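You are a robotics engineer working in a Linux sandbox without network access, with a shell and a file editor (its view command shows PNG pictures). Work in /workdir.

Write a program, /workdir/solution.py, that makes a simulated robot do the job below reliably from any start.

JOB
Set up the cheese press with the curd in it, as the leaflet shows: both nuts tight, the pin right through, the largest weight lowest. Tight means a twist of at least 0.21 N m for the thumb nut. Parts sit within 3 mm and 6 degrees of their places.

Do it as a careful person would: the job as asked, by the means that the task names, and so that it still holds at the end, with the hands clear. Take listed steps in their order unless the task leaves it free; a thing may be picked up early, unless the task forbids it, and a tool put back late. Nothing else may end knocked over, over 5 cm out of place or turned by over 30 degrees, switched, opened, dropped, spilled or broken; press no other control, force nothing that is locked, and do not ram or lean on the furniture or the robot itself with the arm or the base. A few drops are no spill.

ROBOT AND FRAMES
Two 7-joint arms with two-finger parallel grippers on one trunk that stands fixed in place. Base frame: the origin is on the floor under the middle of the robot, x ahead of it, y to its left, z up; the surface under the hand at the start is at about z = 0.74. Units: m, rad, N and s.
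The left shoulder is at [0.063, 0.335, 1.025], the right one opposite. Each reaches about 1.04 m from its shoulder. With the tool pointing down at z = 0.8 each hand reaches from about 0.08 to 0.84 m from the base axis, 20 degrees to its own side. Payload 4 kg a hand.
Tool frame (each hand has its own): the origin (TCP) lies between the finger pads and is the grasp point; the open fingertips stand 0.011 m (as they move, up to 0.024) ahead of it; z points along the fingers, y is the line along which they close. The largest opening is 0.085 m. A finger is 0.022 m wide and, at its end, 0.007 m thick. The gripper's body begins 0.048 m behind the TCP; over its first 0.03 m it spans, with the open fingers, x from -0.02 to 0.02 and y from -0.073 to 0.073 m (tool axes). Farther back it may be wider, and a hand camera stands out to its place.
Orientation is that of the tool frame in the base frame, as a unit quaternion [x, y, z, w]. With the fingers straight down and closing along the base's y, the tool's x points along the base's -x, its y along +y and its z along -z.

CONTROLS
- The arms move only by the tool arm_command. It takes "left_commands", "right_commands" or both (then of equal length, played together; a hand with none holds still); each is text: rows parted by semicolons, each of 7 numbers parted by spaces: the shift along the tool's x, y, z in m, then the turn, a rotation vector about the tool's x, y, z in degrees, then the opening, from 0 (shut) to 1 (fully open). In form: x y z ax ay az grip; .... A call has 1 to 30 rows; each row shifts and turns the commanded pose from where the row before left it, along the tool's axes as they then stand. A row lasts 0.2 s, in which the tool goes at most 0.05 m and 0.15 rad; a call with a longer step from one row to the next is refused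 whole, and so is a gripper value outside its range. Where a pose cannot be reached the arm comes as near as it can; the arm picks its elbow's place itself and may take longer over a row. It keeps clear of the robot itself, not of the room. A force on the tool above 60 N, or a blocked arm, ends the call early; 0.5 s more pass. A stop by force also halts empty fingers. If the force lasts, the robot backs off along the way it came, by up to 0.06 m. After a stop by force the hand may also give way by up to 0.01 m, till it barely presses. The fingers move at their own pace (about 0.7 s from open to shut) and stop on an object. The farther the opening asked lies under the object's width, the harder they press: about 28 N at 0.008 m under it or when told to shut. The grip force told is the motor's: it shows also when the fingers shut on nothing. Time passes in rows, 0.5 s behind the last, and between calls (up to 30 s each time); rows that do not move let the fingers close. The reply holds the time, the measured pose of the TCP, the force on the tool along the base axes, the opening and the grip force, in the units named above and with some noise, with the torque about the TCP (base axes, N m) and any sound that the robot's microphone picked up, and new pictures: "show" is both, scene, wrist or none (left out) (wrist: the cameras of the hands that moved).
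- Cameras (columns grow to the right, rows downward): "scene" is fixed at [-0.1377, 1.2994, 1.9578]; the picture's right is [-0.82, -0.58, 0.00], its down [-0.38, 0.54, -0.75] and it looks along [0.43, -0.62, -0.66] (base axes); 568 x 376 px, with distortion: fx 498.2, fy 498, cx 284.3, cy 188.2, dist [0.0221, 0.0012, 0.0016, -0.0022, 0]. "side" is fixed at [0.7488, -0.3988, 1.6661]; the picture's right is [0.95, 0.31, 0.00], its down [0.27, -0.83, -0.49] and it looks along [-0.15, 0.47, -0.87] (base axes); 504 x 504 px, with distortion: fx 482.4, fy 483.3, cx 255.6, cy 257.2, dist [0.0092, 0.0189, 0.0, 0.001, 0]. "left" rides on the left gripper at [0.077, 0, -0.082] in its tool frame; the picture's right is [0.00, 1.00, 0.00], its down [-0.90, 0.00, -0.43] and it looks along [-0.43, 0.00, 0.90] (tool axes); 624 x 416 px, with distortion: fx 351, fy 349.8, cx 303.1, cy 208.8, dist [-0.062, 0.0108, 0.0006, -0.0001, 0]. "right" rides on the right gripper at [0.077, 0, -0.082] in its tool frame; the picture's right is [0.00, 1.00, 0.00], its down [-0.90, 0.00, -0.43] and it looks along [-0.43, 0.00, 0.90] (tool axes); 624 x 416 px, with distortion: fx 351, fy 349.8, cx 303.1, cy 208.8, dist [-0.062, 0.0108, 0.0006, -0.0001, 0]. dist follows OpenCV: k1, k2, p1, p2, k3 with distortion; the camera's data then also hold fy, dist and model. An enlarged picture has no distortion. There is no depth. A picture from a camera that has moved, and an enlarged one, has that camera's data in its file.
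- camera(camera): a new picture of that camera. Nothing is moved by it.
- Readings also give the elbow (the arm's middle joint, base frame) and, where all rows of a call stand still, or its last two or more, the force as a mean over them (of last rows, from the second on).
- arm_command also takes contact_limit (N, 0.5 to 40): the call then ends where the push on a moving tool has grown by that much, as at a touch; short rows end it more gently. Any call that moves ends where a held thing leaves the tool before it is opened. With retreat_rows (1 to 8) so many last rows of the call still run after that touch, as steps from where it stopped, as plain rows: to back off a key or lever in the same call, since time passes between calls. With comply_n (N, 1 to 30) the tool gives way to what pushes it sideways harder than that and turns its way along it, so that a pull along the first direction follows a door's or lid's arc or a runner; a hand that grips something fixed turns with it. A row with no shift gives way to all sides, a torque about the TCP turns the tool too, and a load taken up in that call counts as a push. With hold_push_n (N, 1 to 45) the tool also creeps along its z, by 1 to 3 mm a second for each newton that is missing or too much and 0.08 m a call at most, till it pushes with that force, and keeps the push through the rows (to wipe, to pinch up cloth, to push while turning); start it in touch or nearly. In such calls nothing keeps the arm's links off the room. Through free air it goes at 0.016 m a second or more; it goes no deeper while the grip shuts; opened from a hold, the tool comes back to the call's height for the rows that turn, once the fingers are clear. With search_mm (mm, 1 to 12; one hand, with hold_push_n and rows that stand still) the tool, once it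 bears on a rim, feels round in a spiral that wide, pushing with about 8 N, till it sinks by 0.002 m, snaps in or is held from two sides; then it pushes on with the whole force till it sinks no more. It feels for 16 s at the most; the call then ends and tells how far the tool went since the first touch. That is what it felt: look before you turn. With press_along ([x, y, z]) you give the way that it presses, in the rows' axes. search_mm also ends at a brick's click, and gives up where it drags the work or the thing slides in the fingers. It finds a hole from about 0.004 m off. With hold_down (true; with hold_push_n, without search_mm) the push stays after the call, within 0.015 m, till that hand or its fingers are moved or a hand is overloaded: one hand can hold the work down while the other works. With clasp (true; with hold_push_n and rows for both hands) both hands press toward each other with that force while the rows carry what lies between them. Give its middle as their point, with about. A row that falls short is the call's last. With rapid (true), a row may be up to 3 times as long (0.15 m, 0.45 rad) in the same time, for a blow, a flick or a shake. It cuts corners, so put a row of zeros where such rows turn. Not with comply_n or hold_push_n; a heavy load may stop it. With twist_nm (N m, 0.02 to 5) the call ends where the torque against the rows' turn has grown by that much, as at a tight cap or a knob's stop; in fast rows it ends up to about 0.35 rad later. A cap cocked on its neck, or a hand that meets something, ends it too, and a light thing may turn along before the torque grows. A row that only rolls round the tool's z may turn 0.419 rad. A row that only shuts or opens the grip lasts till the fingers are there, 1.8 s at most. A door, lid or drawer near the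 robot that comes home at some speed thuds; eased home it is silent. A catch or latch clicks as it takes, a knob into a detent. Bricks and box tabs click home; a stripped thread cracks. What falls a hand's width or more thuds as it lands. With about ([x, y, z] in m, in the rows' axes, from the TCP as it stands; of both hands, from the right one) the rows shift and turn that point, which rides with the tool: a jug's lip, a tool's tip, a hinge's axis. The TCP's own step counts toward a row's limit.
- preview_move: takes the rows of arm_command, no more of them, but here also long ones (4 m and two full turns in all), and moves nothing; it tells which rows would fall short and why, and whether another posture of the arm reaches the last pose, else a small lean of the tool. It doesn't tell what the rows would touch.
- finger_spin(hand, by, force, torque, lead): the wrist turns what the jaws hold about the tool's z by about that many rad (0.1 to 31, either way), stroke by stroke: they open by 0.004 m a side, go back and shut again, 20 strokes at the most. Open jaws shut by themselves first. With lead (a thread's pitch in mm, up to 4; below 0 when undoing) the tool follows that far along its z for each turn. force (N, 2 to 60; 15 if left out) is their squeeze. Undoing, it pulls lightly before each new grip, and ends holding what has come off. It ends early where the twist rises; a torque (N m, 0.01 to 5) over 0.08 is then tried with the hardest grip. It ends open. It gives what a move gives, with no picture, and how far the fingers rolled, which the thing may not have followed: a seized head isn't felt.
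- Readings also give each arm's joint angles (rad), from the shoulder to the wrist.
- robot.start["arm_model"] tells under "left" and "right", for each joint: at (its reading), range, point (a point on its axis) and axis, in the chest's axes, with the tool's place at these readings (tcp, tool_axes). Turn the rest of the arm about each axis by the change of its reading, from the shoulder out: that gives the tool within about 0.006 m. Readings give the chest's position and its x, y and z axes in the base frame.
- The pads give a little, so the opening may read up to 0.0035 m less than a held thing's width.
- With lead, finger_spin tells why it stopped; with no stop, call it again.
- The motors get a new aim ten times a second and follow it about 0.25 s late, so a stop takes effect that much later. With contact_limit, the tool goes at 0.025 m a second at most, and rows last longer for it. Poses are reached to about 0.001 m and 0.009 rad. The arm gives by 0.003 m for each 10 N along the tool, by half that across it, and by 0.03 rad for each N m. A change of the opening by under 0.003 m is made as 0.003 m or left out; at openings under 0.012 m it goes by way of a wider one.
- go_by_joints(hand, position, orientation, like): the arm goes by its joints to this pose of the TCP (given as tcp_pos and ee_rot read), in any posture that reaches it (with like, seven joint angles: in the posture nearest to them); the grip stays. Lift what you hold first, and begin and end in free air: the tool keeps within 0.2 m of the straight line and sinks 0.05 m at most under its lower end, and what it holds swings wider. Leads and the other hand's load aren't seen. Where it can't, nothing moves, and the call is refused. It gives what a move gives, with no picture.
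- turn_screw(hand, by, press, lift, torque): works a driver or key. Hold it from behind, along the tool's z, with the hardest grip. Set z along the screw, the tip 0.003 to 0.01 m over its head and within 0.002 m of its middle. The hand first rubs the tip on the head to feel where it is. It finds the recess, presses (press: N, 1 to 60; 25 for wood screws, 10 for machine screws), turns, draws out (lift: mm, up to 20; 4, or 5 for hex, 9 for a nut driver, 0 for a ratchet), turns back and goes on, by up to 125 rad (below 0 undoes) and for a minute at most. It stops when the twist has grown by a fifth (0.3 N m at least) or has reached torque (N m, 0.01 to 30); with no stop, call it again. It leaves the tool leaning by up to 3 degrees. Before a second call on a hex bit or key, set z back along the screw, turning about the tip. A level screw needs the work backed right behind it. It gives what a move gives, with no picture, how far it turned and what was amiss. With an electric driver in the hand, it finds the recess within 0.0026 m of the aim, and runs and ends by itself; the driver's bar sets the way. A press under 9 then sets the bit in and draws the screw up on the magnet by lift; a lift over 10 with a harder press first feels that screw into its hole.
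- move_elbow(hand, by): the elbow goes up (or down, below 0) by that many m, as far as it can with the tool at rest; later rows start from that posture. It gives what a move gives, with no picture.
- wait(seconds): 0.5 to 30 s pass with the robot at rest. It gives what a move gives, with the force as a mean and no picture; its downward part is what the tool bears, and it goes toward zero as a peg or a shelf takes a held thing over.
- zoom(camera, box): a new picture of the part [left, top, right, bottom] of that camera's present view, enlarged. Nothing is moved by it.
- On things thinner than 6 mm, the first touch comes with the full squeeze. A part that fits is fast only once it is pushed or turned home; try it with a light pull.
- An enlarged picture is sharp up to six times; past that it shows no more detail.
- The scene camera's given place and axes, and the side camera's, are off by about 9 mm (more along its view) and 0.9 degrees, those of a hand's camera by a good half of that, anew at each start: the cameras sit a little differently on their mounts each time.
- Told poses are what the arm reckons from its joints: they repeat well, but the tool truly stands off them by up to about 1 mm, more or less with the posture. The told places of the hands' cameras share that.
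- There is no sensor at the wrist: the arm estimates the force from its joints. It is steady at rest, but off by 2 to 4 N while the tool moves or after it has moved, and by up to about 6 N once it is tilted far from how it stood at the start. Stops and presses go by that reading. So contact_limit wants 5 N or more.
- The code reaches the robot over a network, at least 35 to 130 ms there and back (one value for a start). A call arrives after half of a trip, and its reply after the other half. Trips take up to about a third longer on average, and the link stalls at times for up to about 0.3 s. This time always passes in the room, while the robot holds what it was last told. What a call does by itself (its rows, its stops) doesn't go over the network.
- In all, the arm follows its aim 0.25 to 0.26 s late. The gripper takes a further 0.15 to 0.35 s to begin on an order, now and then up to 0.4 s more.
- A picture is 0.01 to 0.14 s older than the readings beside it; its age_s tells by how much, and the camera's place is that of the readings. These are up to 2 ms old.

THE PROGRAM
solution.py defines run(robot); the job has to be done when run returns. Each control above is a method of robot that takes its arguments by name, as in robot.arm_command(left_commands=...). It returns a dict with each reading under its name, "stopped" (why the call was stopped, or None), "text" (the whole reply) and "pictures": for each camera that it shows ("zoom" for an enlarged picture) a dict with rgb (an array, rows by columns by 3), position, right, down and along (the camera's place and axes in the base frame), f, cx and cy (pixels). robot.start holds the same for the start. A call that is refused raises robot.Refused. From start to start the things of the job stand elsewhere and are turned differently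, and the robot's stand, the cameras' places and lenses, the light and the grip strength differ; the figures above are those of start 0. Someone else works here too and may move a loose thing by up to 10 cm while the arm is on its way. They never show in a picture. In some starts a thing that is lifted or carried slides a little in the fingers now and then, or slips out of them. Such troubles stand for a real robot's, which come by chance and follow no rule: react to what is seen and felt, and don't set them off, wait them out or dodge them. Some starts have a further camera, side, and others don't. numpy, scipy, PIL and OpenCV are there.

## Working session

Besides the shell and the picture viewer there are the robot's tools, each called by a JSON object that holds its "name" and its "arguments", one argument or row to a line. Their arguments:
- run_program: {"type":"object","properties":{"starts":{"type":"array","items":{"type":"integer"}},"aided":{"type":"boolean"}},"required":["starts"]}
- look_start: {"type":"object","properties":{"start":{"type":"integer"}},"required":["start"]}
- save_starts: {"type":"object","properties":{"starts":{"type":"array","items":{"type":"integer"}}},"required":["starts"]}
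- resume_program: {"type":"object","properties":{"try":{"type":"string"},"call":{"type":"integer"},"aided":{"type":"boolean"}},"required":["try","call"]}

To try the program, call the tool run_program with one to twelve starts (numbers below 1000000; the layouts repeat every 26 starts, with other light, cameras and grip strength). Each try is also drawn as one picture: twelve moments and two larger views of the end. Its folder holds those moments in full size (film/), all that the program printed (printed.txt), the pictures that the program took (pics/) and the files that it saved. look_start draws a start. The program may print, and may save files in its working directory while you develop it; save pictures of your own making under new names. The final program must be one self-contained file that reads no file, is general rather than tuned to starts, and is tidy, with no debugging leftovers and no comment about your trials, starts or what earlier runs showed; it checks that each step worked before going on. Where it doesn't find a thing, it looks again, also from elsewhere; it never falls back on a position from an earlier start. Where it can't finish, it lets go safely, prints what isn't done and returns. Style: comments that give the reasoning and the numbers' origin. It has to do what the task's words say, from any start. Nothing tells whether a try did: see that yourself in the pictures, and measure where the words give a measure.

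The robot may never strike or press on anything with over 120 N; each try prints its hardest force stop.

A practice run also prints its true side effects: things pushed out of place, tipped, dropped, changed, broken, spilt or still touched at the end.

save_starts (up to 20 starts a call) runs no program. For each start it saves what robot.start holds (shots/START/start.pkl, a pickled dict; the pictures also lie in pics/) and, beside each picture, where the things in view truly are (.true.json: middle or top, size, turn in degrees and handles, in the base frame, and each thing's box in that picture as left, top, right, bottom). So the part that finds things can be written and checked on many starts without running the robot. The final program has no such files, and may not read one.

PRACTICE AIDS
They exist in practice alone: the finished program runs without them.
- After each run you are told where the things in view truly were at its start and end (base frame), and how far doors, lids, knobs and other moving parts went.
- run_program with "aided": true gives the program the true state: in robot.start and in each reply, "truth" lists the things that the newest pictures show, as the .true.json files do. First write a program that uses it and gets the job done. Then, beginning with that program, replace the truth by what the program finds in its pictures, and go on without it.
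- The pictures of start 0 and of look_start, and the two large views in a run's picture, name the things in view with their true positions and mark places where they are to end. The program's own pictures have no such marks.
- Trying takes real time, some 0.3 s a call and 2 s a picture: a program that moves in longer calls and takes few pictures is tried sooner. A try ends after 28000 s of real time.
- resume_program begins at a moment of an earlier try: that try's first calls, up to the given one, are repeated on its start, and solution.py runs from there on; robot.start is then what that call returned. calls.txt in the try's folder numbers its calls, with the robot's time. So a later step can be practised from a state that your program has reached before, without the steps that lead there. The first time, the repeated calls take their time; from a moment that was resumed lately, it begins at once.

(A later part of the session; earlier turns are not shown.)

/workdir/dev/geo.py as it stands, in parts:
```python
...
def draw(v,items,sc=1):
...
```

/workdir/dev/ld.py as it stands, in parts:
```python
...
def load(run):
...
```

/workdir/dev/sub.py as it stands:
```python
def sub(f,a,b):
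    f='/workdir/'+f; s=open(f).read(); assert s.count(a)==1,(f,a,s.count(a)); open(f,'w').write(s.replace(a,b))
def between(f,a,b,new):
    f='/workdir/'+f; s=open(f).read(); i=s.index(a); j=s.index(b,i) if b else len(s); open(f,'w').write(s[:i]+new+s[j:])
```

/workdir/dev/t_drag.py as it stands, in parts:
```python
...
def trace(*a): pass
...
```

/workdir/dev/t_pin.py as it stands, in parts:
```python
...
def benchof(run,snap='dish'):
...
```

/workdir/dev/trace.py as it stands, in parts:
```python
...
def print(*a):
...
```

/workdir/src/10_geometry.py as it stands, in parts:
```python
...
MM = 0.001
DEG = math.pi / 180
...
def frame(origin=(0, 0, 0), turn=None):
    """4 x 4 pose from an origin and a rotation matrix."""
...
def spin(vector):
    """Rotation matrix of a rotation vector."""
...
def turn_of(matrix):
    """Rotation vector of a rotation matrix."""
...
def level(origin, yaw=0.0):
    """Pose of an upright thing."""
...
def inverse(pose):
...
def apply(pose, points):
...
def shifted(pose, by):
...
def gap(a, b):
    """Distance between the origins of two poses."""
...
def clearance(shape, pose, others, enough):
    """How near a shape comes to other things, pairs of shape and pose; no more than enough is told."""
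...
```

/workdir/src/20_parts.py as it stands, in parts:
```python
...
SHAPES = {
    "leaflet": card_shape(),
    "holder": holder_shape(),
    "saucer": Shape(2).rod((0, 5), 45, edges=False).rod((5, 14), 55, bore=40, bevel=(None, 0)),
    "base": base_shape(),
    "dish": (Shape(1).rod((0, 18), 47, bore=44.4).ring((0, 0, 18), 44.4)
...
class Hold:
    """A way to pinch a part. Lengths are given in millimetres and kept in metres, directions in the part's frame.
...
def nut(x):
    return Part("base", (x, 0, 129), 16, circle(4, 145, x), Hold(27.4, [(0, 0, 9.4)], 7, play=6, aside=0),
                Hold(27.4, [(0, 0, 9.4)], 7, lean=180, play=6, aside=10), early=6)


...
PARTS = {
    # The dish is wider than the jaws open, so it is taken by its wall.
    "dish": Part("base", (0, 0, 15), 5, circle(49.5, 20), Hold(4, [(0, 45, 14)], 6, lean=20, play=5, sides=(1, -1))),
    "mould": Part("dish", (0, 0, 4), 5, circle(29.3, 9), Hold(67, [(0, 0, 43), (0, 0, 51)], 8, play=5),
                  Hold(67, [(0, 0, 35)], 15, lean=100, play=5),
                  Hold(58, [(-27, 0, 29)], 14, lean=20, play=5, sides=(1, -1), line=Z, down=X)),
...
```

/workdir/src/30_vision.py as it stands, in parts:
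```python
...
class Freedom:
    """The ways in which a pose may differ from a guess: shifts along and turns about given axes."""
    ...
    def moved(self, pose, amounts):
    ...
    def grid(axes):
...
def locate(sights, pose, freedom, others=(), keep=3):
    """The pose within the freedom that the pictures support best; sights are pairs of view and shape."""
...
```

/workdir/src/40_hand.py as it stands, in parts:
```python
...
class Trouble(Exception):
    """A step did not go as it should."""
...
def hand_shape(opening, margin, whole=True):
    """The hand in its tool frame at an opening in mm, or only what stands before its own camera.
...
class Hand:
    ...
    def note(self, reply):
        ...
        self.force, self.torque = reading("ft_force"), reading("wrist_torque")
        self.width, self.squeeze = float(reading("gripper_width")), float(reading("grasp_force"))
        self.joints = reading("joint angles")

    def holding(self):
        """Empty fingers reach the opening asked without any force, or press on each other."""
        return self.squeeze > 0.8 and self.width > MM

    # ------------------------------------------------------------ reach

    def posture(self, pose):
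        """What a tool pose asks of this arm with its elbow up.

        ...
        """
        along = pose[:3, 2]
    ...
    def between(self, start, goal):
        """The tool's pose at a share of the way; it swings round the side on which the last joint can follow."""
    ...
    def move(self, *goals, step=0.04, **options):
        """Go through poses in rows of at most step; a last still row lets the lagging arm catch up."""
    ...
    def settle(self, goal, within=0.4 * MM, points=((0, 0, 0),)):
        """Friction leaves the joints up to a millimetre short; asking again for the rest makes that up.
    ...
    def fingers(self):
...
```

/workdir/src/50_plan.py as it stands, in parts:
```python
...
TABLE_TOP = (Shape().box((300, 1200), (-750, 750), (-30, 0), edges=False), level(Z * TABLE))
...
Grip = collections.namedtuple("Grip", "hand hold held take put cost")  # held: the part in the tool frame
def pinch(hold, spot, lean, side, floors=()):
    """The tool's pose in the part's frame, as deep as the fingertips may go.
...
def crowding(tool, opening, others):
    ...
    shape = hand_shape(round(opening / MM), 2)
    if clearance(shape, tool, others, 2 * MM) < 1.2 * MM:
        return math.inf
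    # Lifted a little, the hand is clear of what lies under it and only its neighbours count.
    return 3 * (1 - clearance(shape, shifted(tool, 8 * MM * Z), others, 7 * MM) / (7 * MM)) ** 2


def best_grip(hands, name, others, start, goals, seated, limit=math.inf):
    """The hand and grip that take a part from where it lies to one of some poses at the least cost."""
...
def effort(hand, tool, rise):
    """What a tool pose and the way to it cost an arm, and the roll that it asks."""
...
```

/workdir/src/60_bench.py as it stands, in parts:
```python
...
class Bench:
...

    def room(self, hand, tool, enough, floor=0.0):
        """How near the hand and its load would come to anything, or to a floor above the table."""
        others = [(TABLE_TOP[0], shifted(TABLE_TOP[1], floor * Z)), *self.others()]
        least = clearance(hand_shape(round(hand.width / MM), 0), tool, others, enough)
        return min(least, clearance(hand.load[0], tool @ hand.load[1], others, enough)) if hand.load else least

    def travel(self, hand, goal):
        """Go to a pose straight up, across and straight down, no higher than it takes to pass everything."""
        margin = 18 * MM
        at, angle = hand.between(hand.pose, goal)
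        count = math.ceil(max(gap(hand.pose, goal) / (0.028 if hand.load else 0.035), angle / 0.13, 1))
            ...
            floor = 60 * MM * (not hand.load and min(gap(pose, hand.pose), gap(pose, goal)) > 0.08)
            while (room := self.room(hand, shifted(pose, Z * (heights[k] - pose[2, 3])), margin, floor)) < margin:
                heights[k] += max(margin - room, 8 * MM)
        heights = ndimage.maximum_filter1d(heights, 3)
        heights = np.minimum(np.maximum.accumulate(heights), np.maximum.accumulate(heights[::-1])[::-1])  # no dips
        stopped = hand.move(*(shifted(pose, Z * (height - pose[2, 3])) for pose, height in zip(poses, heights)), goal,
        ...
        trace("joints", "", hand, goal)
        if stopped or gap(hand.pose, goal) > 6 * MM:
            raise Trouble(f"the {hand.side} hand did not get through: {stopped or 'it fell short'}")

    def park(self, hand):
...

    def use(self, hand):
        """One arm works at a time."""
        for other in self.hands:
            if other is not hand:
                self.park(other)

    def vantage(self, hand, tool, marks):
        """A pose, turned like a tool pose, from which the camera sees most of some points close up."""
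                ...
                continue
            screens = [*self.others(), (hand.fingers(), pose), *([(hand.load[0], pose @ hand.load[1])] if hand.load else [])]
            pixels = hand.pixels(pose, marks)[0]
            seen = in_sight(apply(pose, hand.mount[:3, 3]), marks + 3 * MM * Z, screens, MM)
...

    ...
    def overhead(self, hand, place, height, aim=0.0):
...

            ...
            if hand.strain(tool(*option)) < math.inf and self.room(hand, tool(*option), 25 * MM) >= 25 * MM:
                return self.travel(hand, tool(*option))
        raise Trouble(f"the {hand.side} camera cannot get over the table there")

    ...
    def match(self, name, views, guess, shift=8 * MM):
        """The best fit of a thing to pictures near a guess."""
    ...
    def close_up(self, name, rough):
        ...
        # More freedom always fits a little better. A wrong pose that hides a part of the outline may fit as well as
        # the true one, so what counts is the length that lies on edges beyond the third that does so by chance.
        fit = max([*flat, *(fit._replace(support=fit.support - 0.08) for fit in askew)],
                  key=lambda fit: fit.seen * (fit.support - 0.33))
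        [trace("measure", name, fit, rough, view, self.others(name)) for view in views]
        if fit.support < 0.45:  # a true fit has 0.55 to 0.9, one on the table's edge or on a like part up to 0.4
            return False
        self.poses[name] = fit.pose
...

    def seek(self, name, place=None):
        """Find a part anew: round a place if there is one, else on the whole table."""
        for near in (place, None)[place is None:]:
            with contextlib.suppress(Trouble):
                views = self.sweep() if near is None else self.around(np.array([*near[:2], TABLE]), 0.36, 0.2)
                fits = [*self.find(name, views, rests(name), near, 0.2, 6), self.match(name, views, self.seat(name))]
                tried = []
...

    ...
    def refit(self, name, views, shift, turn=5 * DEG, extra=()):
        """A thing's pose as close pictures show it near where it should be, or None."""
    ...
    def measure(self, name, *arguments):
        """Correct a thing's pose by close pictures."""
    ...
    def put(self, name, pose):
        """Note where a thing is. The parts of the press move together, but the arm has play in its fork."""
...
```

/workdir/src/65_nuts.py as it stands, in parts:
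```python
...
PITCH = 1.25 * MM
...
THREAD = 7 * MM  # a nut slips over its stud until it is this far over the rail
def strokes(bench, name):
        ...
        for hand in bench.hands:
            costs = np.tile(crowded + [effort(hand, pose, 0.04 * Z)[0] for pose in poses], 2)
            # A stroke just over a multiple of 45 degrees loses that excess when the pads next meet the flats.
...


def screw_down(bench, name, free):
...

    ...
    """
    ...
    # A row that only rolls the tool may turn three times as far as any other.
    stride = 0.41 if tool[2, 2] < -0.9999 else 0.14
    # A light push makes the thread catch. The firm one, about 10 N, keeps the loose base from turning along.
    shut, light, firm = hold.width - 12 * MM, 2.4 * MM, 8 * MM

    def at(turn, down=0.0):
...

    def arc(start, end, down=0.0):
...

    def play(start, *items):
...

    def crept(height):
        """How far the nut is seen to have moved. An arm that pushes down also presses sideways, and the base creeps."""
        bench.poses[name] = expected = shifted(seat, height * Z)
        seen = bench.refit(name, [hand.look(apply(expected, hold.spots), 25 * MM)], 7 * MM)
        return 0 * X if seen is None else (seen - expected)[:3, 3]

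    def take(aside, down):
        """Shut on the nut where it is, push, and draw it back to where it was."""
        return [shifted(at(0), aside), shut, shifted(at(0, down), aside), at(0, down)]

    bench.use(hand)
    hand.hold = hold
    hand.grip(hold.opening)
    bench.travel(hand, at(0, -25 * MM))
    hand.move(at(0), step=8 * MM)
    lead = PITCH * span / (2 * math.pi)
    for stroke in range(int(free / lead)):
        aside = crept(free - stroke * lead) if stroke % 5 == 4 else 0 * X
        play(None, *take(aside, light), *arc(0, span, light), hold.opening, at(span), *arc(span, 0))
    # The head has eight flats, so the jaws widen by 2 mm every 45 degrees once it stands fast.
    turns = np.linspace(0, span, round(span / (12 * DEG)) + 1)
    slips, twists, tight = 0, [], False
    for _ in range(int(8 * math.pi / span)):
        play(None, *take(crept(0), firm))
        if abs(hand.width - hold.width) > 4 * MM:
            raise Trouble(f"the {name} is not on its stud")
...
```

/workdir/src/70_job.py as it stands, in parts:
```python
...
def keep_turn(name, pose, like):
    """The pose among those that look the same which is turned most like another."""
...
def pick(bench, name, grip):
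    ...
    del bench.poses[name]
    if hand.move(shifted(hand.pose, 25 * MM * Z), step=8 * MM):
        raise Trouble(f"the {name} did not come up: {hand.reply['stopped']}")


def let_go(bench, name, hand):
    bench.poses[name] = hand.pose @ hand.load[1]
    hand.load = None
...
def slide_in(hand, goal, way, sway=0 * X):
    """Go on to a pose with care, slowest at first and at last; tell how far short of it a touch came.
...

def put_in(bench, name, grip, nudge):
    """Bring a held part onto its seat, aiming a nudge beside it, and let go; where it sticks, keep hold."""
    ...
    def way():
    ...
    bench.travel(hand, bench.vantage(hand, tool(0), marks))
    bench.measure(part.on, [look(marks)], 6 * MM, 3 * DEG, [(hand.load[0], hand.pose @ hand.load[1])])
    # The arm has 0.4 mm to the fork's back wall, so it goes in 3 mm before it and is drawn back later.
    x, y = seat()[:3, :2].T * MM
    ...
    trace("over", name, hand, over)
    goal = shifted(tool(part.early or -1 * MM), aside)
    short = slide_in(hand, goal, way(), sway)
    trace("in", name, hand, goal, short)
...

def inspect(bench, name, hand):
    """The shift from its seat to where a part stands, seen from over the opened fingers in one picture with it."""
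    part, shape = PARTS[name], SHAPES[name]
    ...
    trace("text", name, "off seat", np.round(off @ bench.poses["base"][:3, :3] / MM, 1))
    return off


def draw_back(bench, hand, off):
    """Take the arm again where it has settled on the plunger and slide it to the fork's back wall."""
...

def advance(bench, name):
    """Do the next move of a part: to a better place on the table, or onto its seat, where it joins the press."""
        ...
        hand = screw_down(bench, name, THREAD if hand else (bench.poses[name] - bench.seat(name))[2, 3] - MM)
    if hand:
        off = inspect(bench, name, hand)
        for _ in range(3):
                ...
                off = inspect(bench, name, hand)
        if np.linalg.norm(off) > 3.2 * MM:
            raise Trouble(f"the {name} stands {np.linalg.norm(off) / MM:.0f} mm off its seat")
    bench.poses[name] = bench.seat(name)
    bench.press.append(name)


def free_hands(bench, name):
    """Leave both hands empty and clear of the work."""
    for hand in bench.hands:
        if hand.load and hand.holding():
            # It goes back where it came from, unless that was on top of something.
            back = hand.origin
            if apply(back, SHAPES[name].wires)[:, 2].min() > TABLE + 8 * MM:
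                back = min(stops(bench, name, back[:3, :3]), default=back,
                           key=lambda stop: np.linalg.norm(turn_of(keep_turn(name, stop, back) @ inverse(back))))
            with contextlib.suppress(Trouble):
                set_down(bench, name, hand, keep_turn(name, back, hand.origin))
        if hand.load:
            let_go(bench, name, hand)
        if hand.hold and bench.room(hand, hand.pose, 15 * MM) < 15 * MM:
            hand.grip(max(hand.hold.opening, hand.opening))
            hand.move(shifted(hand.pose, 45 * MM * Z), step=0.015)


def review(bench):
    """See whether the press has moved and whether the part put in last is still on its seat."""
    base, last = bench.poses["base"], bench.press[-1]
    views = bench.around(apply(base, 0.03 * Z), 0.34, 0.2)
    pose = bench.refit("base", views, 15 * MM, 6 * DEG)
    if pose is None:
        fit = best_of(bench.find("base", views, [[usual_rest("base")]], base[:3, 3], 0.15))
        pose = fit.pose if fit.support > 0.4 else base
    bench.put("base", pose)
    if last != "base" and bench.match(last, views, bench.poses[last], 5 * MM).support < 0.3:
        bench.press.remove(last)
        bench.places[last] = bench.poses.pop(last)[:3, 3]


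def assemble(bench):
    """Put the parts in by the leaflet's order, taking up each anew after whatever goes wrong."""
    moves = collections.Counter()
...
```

View /workdir/dev/v.png

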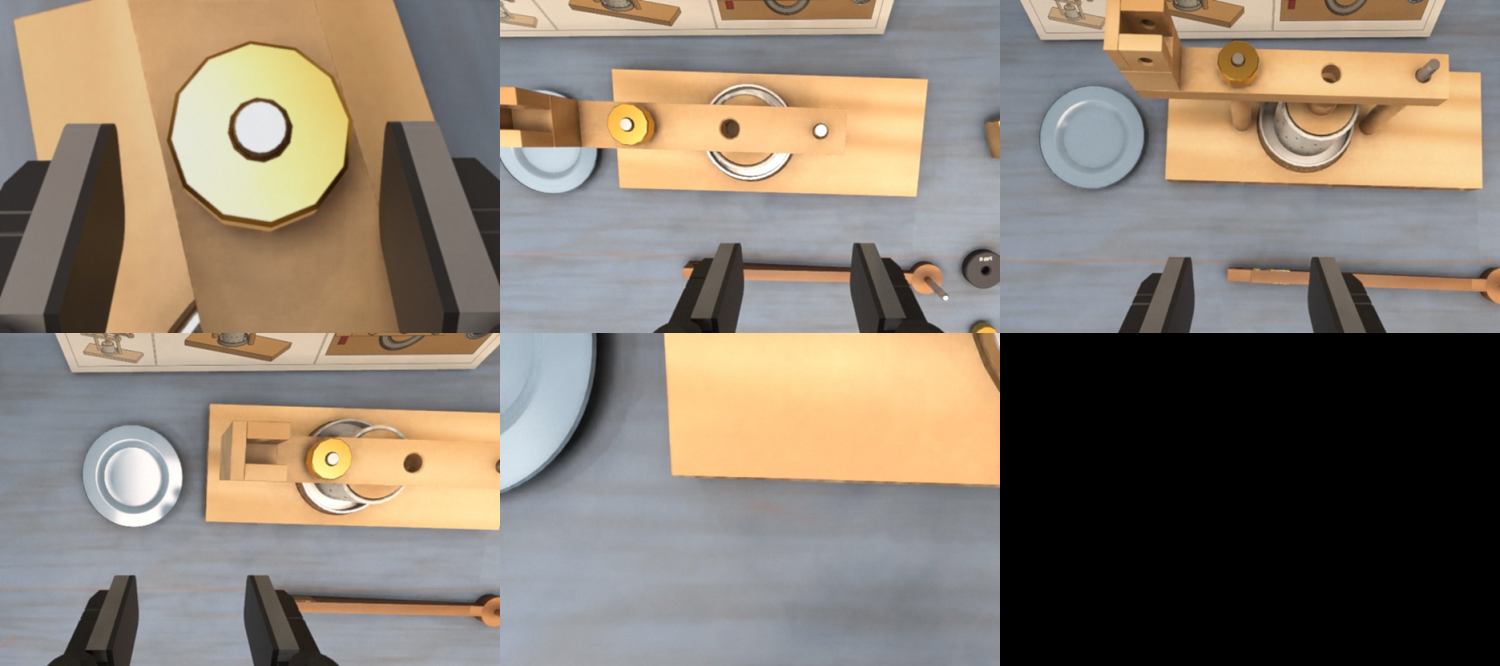

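```bash
cd /workdir; python - <<'E'
exec(open('dev/sub.py').read())
# ---- travel
sub('src/60_bench.py','''    def room(self, hand, tool, enough, floor=0.0):
        """How near the hand and its load would come to anything, or to a floor above the table."""
        others = [(TABLE_TOP[0], shifted(TABLE_TOP[1], floor * Z)), *self.others()]
        least = clearance(hand_shape(round(hand.width / MM), 0), tool, others, enough)
''','''    def room(self, hand, tool, enough, floor=0.0, thicker=0):
        """How near the hand and its load would come to anything, or to a floor above the table."""
        others = [(TABLE_TOP[0], shifted(TABLE_TOP[1], floor * Z)), *self.others()]
        least = clearance(hand_shape(round(hand.width / MM), thicker), tool, others, enough)
''')
sub('src/60_bench.py','''    def travel(self, hand, goal):
        """Go to a pose straight up, across and straight down, no higher than it takes to pass everything."""
        margin = 18 * MM
''','''    def travel(self, hand, goal, within=6 * MM):
        """Go to a pose straight up, across and straight down, no higher than it takes to pass everything."""
        margin, thicker = 18 * MM, 12  # the hand's body is known less well than its pads and their load
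''')
sub('src/60_bench.py','''Z * (heights[k] - pose[2, 3])), margin, floor)) < margin:''','''Z * (heights[k] - pose[2, 3])), margin, floor, thicker)) < margin:''')
sub('src/60_bench.py','''        heights = ndimage.maximum_filter1d(heights, 3)
''','''        heights = ndimage.maximum_filter1d(heights, 5)  # the lagging arm cuts corners, so it rises two rows early
''')
sub('src/60_bench.py','''        if stopped or gap(hand.pose, goal) > 6 * MM:
''','''        if not stopped and gap(hand.pose, goal) > within:
            stopped = hand.move(goal)
        if stopped or gap(hand.pose, goal) > within:
''')
sub('src/60_bench.py','''                return self.travel(hand, tool(*option))''','''                return self.travel(hand, tool(*option), 25 * MM)''')
# ---- overhangs
sub('src/50_plan.py','''    if clearance(shape, tool, others, 2 * MM) < 1.2 * MM:
        return math.inf
''','''    # The higher poses keep its camera from under the rail and the arm.
    if any(clearance(shape, shifted(tool, rise * Z), others, 2 * MM) < 1.2 * MM for rise in (0, 0.04, 0.08)):
        return math.inf
''')
# ---- seeking
sub('src/60_bench.py','''        # the true one, so what counts is the length that lies on edges beyond the third that does so by chance.
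        fit = max([*flat, *(fit._replace(support=fit.support - 0.08) for fit in askew)],
                  key=lambda fit: fit.seen * (fit.support - 0.33))
''','''        # the true one, so what counts is the length that lies on edges beyond the third that does so by chance.
        fits = [*flat, *(fit._replace(support=fit.support - 0.08) for fit in askew)]
        evidence, fit = max(((fit.seen * (fit.support - 0.33), fit) for fit in fits), key=lambda pair: pair[0])
''')
sub('src/60_bench.py','''        if fit.support < 0.45:  # a true fit has 0.55 to 0.9, one on the table's edge or on a like part up to 0.4
''','''        # A true fit has a support of 0.55 to 0.9, one on the table's edge or on a like part up to 0.4.
        if fit.support < 0.45 or evidence < 30:
''')
sub('src/60_bench.py','''        for near in (place, None)[place is None:]:
''','''        seat = self.seat(name)
        # It may be on its seat after all, and the pin may hang in its hole at any depth.
        seats = [seat @ frame(-back * MM * Z) for back in range(0, 40 if name == "pin" else 1, 12)]
        for near in (place, None)[place is None:]:
''')
sub('src/60_bench.py','''self.match(name, views, self.seat(name))]''','''*(self.match(name, views, pose) for pose in seats)]''')
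# ---- the job
sub('src/70_job.py','''    if hand.move(shifted(hand.pose, 25 * MM * Z), step=8 * MM):
        raise Trouble(f"the {name} did not come up: {hand.reply['stopped']}")
''','''    in_its_hole = name == "pin" and gap(hand.origin, bench.seat(name)) < PARTS[name].depth
    out = -PARTS[name].depth * bench.seat(name)[:3, 2] if in_its_hole else 25 * MM * Z
    if hand.move(shifted(hand.pose, out), step=8 * MM):
        raise Trouble(f"the {name} did not come free: {hand.reply['stopped']}")
''')
sub('src/70_job.py','''def put_in(bench, name, grip, nudge):''','''def arm_gap(bench, view, extra=()):
    """How far the arm stands before its seat, from a close picture of the fork, in which it can slide and swing."""
    seat = bench.seat("arm")
    free = Freedom([seat[:3, 0] * 7 * MM, seat[:3, 1] * MM], [Z * 4 * DEG])
    fit = locate([(view, SHAPES["arm"])], seat, free, [*bench.others("arm"), *extra])
    trace("measure", "arm", fit, seat, view, [*bench.others("arm"), *extra])
    trace("text", "arm", "gap %.1f" % ((fit.pose - seat)[:3, 3] @ seat[:3, 0] / MM))
    return (fit.pose - seat)[:3, 3] @ seat[:3, 0] if fit.support > 0.45 else math.inf


def feed(bench, hand, tool):
    """Push the pin through the fork's holes and the arm's eye; tell whether it went. tool gives its pose at a depth.

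    The loose press gives way at 3 N, too little to be felt, so the fork is looked at every 7 mm.
    """
    start = bench.seat("pin")
    for _ in range(8):
        back = (tool(0) - hand.pose)[:3, 3] @ start[:3, 2]
        if back < 14 * MM:  # the shaft is in the last hole
            return True
        hand.move(tool(back - 7 * MM), step=2 * MM, contact_limit=7)
        view = hand.look(apply(bench.poses["rail"], PARTS["pin"].marks), 15 * MM)
        pose = bench.refit("rail", [view], 8 * MM, 3 * DEG, hand.carried())
        trace("text", "pin", "back %.1f" % (back / MM), "gave", None if pose is None else np.round((pose @ PARTS["pin"].seat - start)[:3, 3] / MM, 1), hand.force)
        if pose is not None:
            bench.put("rail", pose)
        if pose is None or gap(bench.seat("pin"), start) > 7 * MM:
            break
    return False


def put_in(bench, name, grip, nudge):''')
sub('src/70_job.py','''    bench.measure(part.on, [look(marks)], 6 * MM, 3 * DEG, [(hand.load[0], hand.pose @ hand.load[1])])
''','''    view = look(marks)
    bench.measure(part.on, [view], 6 * MM, 3 * DEG, hand.carried())
    if name == "pin" and arm_gap(bench, view, hand.carried()) > 2 * MM:  # the tip would miss the eye's chamfer at 3 mm
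        bench.press.remove("arm")
        raise Trouble("the arm has moved in its fork")
''')
between('src/70_job.py','''    goal = shifted(tool(part.early or -1 * MM), aside)
''','''    let_go(bench, name, hand)
    bench.poses[name] = shifted(seat(), ahead)''','''    short = math.inf
    if name != "pin" or feed(bench, hand, lambda back: shifted(tool(back), aside)):
        goal = shifted(tool(part.early or -1 * MM), aside)
        short = slide_in(hand, goal, way(), sway)
        trace("in", name, hand, goal, short)
        with contextlib.suppress(Trouble):  # it may have slid in the pads instead of going in
            look()
    trace("true", name, hand, tool(0))
    if max(short, (tool(part.early)[:3, 3] - hand.pose[:3, 3]) @ way()) - MM > slack:
        print(f"the {name} stuck short of its seat")
        hand.move(shifted(over, -8 * MM * way()), step=8 * MM)
        return False
''')
sub('src/70_job.py','''def inspect(bench, name, hand):
    """The shift from its seat to where a part stands, seen from over the opened fingers in one picture with it."""''','''def inspect(bench, name, hand):
    """Make sure that a part stands on its seat, by one picture of both from over the opened fingers."""''')
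between('src/70_job.py','''    return off


def draw_back''','''def advance(''','''    if np.linalg.norm(off) > 3.2 * MM:
        raise Trouble(f"the {name} stands {np.linalg.norm(off) / MM:.0f} mm off its seat")


def draw_back(bench):
    """Take the arm where it has settled on the plunger and slide it to the fork's back wall, in line with the holes."""
    grip = best_grip(bench.hands, "arm", [TABLE_TOP, *bench.others("arm")], bench.seat("arm"), [bench.seat("arm")], True)
    hand = grip.hand
    if not hand:
        raise Trouble("neither hand can get at the arm")

    def tool(ahead, above=0.0):
        return bench.seat("arm") @ frame((ahead, 0, above)) @ inverse(grip.held)

    bench.use(hand, grip.hold)
    for _ in range(4):
        marks = apply(bench.poses["rail"], PARTS["arm"].marks)
        bench.travel(hand, bench.vantage(hand, tool(0), marks))
        view = hand.look(marks, 15 * MM)
        bench.measure("rail", [view], 6 * MM, 3 * DEG)
        ahead = arm_gap(bench, view)
        if ahead < MM:
            return
        if ahead == math.inf:
            break
        bench.travel(hand, tool(ahead, 22 * MM))
        if hand.move(tool(ahead, 12 * MM), tool(ahead), step=8 * MM, contact_limit=7):
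            raise Trouble("the fingers met something beside the arm")
        hand.grip(0)
        goal = hand.pose @ inverse(tool(ahead)) @ tool(-0.4 * MM, 0.5 * MM)
        hand.move(goal, step=MM)
        hand.settle(goal)
        hand.grip(hand.hold.opening)
    raise Trouble("the arm does not lie at the back of its fork")


def seated(bench, name, pose):
    """Whether a part is at its seat, a nut at least on its stud or the arm in its fork."""
    error = inverse(keep_turn(name, bench.seat(name), pose)) @ pose
    sag, rise = 6 * MM * ("weight" in name), THREAD * ("nut" in name)  # the curd gives under the weights
    wide = 7 * MM if name == "arm" or "nut" in name else 2.5 * MM
    return (np.linalg.norm(error[:2, 3]) < wide and -sag - 2.5 * MM < error[2, 3] < rise + 2.5 * MM
            and np.linalg.norm(turn_of(error)) < 5 * DEG)


''')
between('src/70_job.py','''    if hand:
        off = inspect(bench, name, hand)''','''    bench.poses[name] = bench.seat(name)
    bench.press.append(name)''','''    if name == "arm":
        draw_back(bench)
    elif hand:
        inspect(bench, name, hand)
''')
sub('src/70_job.py','''    bench.use(hand)
    hand.hold = hold
    hand.grip(hold.opening)
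''','''    bench.use(hand, hold)
''')
sub('src/60_bench.py','''    def use(self, hand):
        """One arm works at a time."""
        for other in self.hands:
            if other is not hand:
                self.park(other)
''','''    def use(self, hand, hold=None):
        """One arm works at a time. Its fingers open as a hold needs it."""
        for other in self.hands:
            if other is not hand:
                self.park(other)
        if hold:
            hand.hold = hold
            hand.grip(hold.opening)
''')
sub('src/60_bench.py','''            screens = [*self.others(), (hand.fingers(), pose), *([(hand.load[0], pose @ hand.load[1])] if hand.load else [])]
''','''            screens = [*self.others(), (hand.fingers(), pose), *hand.carried(pose)]
''')
sub('src/40_hand.py','''    # ------------------------------------------------------------ reach
''','''    def carried(self, tool=None):
        """The load, if there is one, as a shape and its pose in the room."""
        return [(self.load[0], (self.pose if tool is None else tool) @ self.load[1])] if self.load else []

    # ------------------------------------------------------------ reach
''')
# ---- nuts
sub('src/65_nuts.py','''effort(hand, pose, 0.04 * Z)[0]''','''effort(hand, pose, 0.01 * Z)[0]''')
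between('src/65_nuts.py','''    def crept(height):''','''    # The head has eight flats''','''    def crept(height):
        """How far the nut is seen to have moved. An arm that pushes down also presses sideways, and the base creeps."""
        bench.poses[name] = expected = shifted(seat, aside + height * Z)
        seen = bench.refit(name, [hand.look(apply(expected, hold.spots), 25 * MM)], 7 * MM)
        return aside if seen is None else (seen - seat)[:3, 3] * [1, 1, 0]

    def take(down, far):
        """Shut on the nut and push. If it has crept far, draw it back, which takes the firm push."""
        if np.linalg.norm(aside) < far:
            return [at(0), shut, at(0, down)]
        return [shifted(at(0), aside), shut, shifted(at(0, firm), aside), at(0, firm), at(0, firm), at(0, down)]

    aside = (bench.poses[name] - seat)[:3, 3] * [1, 1, 0]
    bench.use(hand, hold)
    bench.travel(hand, shifted(at(0, -25 * MM), aside))
    hand.move(shifted(at(0), aside), step=8 * MM)
    lead = PITCH * span / (2 * math.pi)
    for stroke in range(int(free / lead)):
        look = stroke % (5 if plumb else 2) == 1
        aside = crept(free - stroke * lead) if look else aside
        play(None, *take(light, 4 * MM if look else math.inf), *arc(0, span, light), hold.opening, at(span), *arc(span, 0))
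''')
sub('src/65_nuts.py','''        play(None, *take(crept(0), firm))
''','''        aside = crept(0)
        play(None, *take(firm, 0))
''')
sub('src/65_nuts.py','''    stride = 0.41 if tool[2, 2] < -0.9999 else 0.14
''','''    plumb = tool[2, 2] < -0.9999
    stride = 0.41 if plumb else 0.14
''')
sub('src/20_parts.py','''Hold(27.4, [(0, 0, 9.4)], 7, play=6, aside=0)''','''Hold(27.4, [(0, 0, 9.4)], 7, play=6, aside=4)''')
E
sed -i 's/((0,0),(-20,0),(-35,0),(-25,25\*np.sign(W\[.base.\]\[1,3\])))/((0,0),(4,0))/' dev/t_drag.py; time python dev/t_drag.py
```

```text
 0 0.736 0.183  -66 | arm    38 l 0/ 60 l23/105 | arm    42 l 0/ 60 l23/105
 1 0.694 0.029  -89 | arm    35 l 0/ 60 r15/135 | arm    39 l 0/ 60 r15/120
 2 0.687 0.057  -92 | arm    29 l 0/ 60 r15/120 | arm    33 l 0/ 60 r15/120
 3 0.724 0.129 -103 | arm    28 l 0/ 60 l15/120 | arm    32 l 0/ 60 l15/120
 6 0.681 0.116  -92 | arm    26 l 0/ 60 l 0/180 | arm    30 l 0/ 60 l 0/180
 7 0.708 0.018   90 | middl  30 l30/ 60 l15/135 | middl  34 l30/ 60 l15/135
 8 0.743 0.132  -90 | arm    32 l 0/ 60 l23/105 | arm    36 l38/ 45 l23/105
 9 0.682 0.152  -81 | holde  30 l 0/ 60 l 0/180 | holde  30 l 0/ 60 l 0/180
10 0.741 0.122  -83 | middl  62 l 0/ 60 l23/105 | middl  63 l 0/ 60 l23/105
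13 0.744 0.135  -89 | middl  37 l 0/ 60 l23/105 | middl  37 l38/ 45 l23/105
17 0.725 -0.036  -82 | holde  39 r30/ 45 r15/105 | holde  38 r30/ 45 r15/105
20 0.736 0.096  -85 | arm    51 l 0/ 60 l23/105 | holde  52 l 0/ 60 l23/ 90
21 0.724 0.128  -98 | arm    20 l 0/ 60 l15/120 | arm    24 l 0/ 60 l15/120
22 0.708 0.123  -62 | arm    30 l 0/ 60 l15/ 90 | arm    34 l 0/ 60 l23/105
24 0.738 -0.011  101 | sauce  24 l38/ 60 l15/105 | sauce  24 l38/ 60 l15/ 90
real	1m12.189s
user	2m22.100s
sys	0m0.168s
```

```bash
cd /workdir; python - <<'E'
exec(open('dev/sub.py').read())
sub('src/20_parts.py','''Hold(27.4, [(0, 0, 9.4)], 7, play=6, aside=4)''','''Hold(27.4, [(0, 0, 9.4)], 7, play=6, aside=0)''')
E
for r in 043_start34 043_start39 043_start26; do grep -m1 "survey base" runs/$r/trace.txt; done; ls shots; cat > dev/t_gap.py <<'E'
exec(open('/workdir/dev/t_pin.py').read().split("if __name__")[0])
import re
ims=[]
for run in ('035_start10','035_start14','036_start14','038_start3','043_start20','043_start26','043_start34','043_start39'):
    S=pickle.load(open(f'/workdir/runs/{run}/snaps.pkl','rb')); T=open(f'/workdir/runs/{run}/trace.txt').read()
    B,d,pics=benchof(run,'pin'); n=len(open(f'/workdir/runs/{run}/calls.txt').read().strip().split('\n')); off=n-len(d['log'])
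    c=int(re.findall(r'#(\d+) held pin.*\n#\d+ measure rail',T)[0]); p=[p for p in pics if p['call']+off==c][0]
    h=[h for h in B.hands if h.side==p['hand']][0]; h.note(p['read']); v=h.view(p); B.poses.pop('pin',None)
    # the pin in the hand: head 13.5 mm behind the spot, along the tool's x
    best=None
    for sp in (-13.5,-18,-21.5):
      for lean in (0,15,30,-15):
        hold=PARTS['pin'].holds[0]
        for side in (1,-1):
            f=locate([(v,SHAPES['pin'])],h.pose@inverse(pinch(hold,np.array([0,0,sp])*MM,lean*DEG,side)),Freedom([h.pose[:3,0]*4*MM,h.pose[:3,2]*4*MM],[h.pose[:3,1]*8*DEG]))
            if best is None or f.support*f.seen>best.support*best.seen: best=f
    ex=[(SHAPES['pin'],best.pose)]
    B.measure('rail',[v],6*MM,3*DEG,ex)
    def trace(k,n,*a):
        if k=='measure': ims.append(draw(a[2],[(SHAPES['arm'],a[0].pose,a[3])])); print('  sup %.2f %d'%(a[0].support,a[0].seen),end=' ')
    g=arm_gap(B,v,ex)
    def trace(*a): pass
    print(run,c,'pin %.2f'%best.support,'gap %.1f'%(g*1000))
grid(ims,4,sc=.62)
E
python dev/t_gap.py
```

```text
#25 survey base: 0.88 3652 [743.0 132.1 740.0] yaw -90 tilt 0
#25 survey base: 0.83 3629 [743.5 134.8 740.0] yaw -89 tilt 0
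#25 survey base: 0.77 3598 [736.1 183.4 740.0] yaw -67 tilt 0
0
1
10
11
12
13
14
15
16
17
18
19
2
20
21
22
23
24
25
3
4
5
6
7
8
9
  sup 0.94 154 035_start10 573 pin 0.76 gap -0.3
  sup 0.98 161 035_start14 407 pin 0.83 gap -0.4
  sup 0.95 172 036_start14 659 pin 0.77 gap 0.6
  sup 0.81 156 038_start3 723 pin 0.78 gap -0.4
  sup 0.91 178 043_start20 641 pin 0.82 gap 2.9
  sup 0.93 190 043_start26 424 pin 0.87 gap 1.6
  sup 0.98 143 043_start34 500 pin 0.81 gap 0.6
  sup 0.89 180 043_start39 447 pin 0.80 gap -0.3
```

View /workdir/dev/v.png

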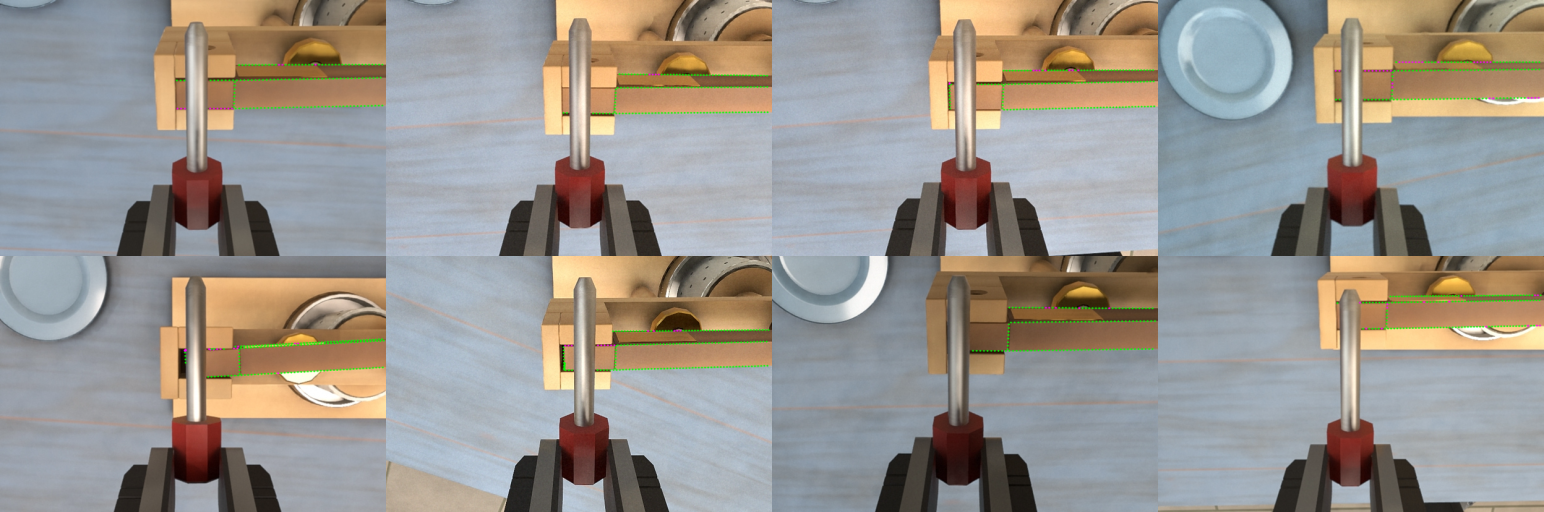

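```bash
cd /workdir; cat > dev/x_pin2.py <<'E'
def experiment(bench, name):
    global advance, arm_gap, feed
    hand = bench.hands[0]; hand.opening = 3 * MM; part = PARTS['pin']
    bench.put('rail', shifted(bench.poses['rail'], np.array([-0.1, -0.9, 0]) * MM))
    seat = bench.seat('pin'); held = inverse(hand.pose) @ seat @ frame(-46 * MM * Z)
    hand.load = (SHAPES['pin'], held); hand.hold = part.holds[0]
    hand.origin = level([0.6605, -0.1986, 0], -36 * DEG + math.pi / 2) @ frame(turn=seat[:3, :3] @ np.eye(3))
    hand.origin = frame([0.6605, -0.1986, 0.7478], spin(Z * -39 * DEG) @ seat[:3, :3])
    grip = Grip(hand, hand.hold, held, hand.origin, seat, 0)
    bench.poses['pin'] = seat
    real, real_gap, real_feed = advance, arm_gap, feed
    def adv(bench, n):
        global advance, arm_gap, feed
        advance = real; del bench.poses['pin']
        hand.move(shifted(hand.pose, -10 * MM * seat[:3, 2]))
        if MODE != 'check': arm_gap = lambda *a: 0
        if MODE == 'drop':
            def feed(bench, hand, tool):
                hand.move(tool(22 * MM), step=0.5 * MM); hand.grip(hand.hold.opening); raise Trouble('test drop')
        try:
            if not any(put_in(bench, n, grip, nudge) for nudge in ((0, 0), (0, 0))): raise Trouble('no')
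        finally: arm_gap, feed = real_gap, real_feed
        inspect(bench, n, hand); bench.poses[n] = bench.seat(n); bench.press.append(n)
    advance = adv
    if MODE != 'check':
        for w in ('large', 'middle', 'small'): PARTS.pop(w + ' weight')
E
(echo "MODE='check'"; cat dev/x_pin2.py) > dev/x_exp.py; dev/b
```

```text
2045 solution.py
```

{"name": "resume_program", "arguments": {
  "try": "043_start20",
  "call": 645
}}

```text
start 20: the program ran to its end; ended at 1693 s after 136 calls; force stops 0; side effects: none; picture: runs/045_start20/film.png
truly, at the start (base frame, m): cheese press base middle [0.738, 0.076, 0.812], turned -85.0 degrees; whey dish middle [0.517, 0.484, 0.749], turned -53.0 degrees; cheese mould middle [0.654, 0.524, 0.769], turned -15.0 degrees; round of curd middle [0.752, 0.342, 0.766], turned -89.0 degrees; wooden follower middle [0.648, 0.364, 0.754], turned -176.0 degrees; head rail middle [0.5, 0.024, 0.772], turned 77.0 degrees; press plunger middle [0.658, -0.212, 0.771], turned 153.0 degrees; press arm middle [0.605, 0.05, 0.769], turned -92.0 degrees; pivot pin middle [0.733, -0.247, 0.747], turned -129.0 degrees; large iron weight middle [0.662, -0.325, 0.746], turned 170.0 degrees; middle iron weight middle [0.61, -0.147, 0.746], turned 99.0 degrees; small iron weight middle [0.569, -0.251, 0.746], turned -81.0 degrees; thumb nut middle [0.568, 0.325, 0.747], turned 7.0 degrees; thumb nut middle [0.527, -0.156, 0.747], turned -42.0 degrees; pin holder middle [0.764, -0.19, 0.753], turned -72.0 degrees
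truly, at the end (base frame, m): cheese press base middle [0.706, 0.067, 0.812], turned -87.0 degrees; whey dish middle [0.704, 0.087, 0.764], turned -108.0 degrees; cheese mould middle [0.704, 0.086, 0.788], turned -58.0 degrees; wooden follower middle [0.703, 0.087, 0.82], turned 159.0 degrees; head rail middle [0.704, 0.114, 0.887], turned -87.0 degrees; press plunger middle [0.706, 0.087, 0.864], turned 172.0 degrees; press arm middle [0.708, 0.066, 0.924], turned -86.0 degrees; pivot pin middle [0.694, 0.203, 0.909], turned -86.0 degrees; large iron weight middle [0.717, -0.063, 0.91], turned -172.0 degrees; middle iron weight middle [0.717, -0.064, 0.923], turned 102.0 degrees; small iron weight middle [0.717, -0.063, 0.935], turned -63.0 degrees; thumb nut middle [0.701, 0.151, 0.876], turned -26.0 degrees; thumb nut middle [0.709, 0.024, 0.876], turned -52.0 degrees
[614] the arm has moved in its fork; looking again
[747] DONE
```

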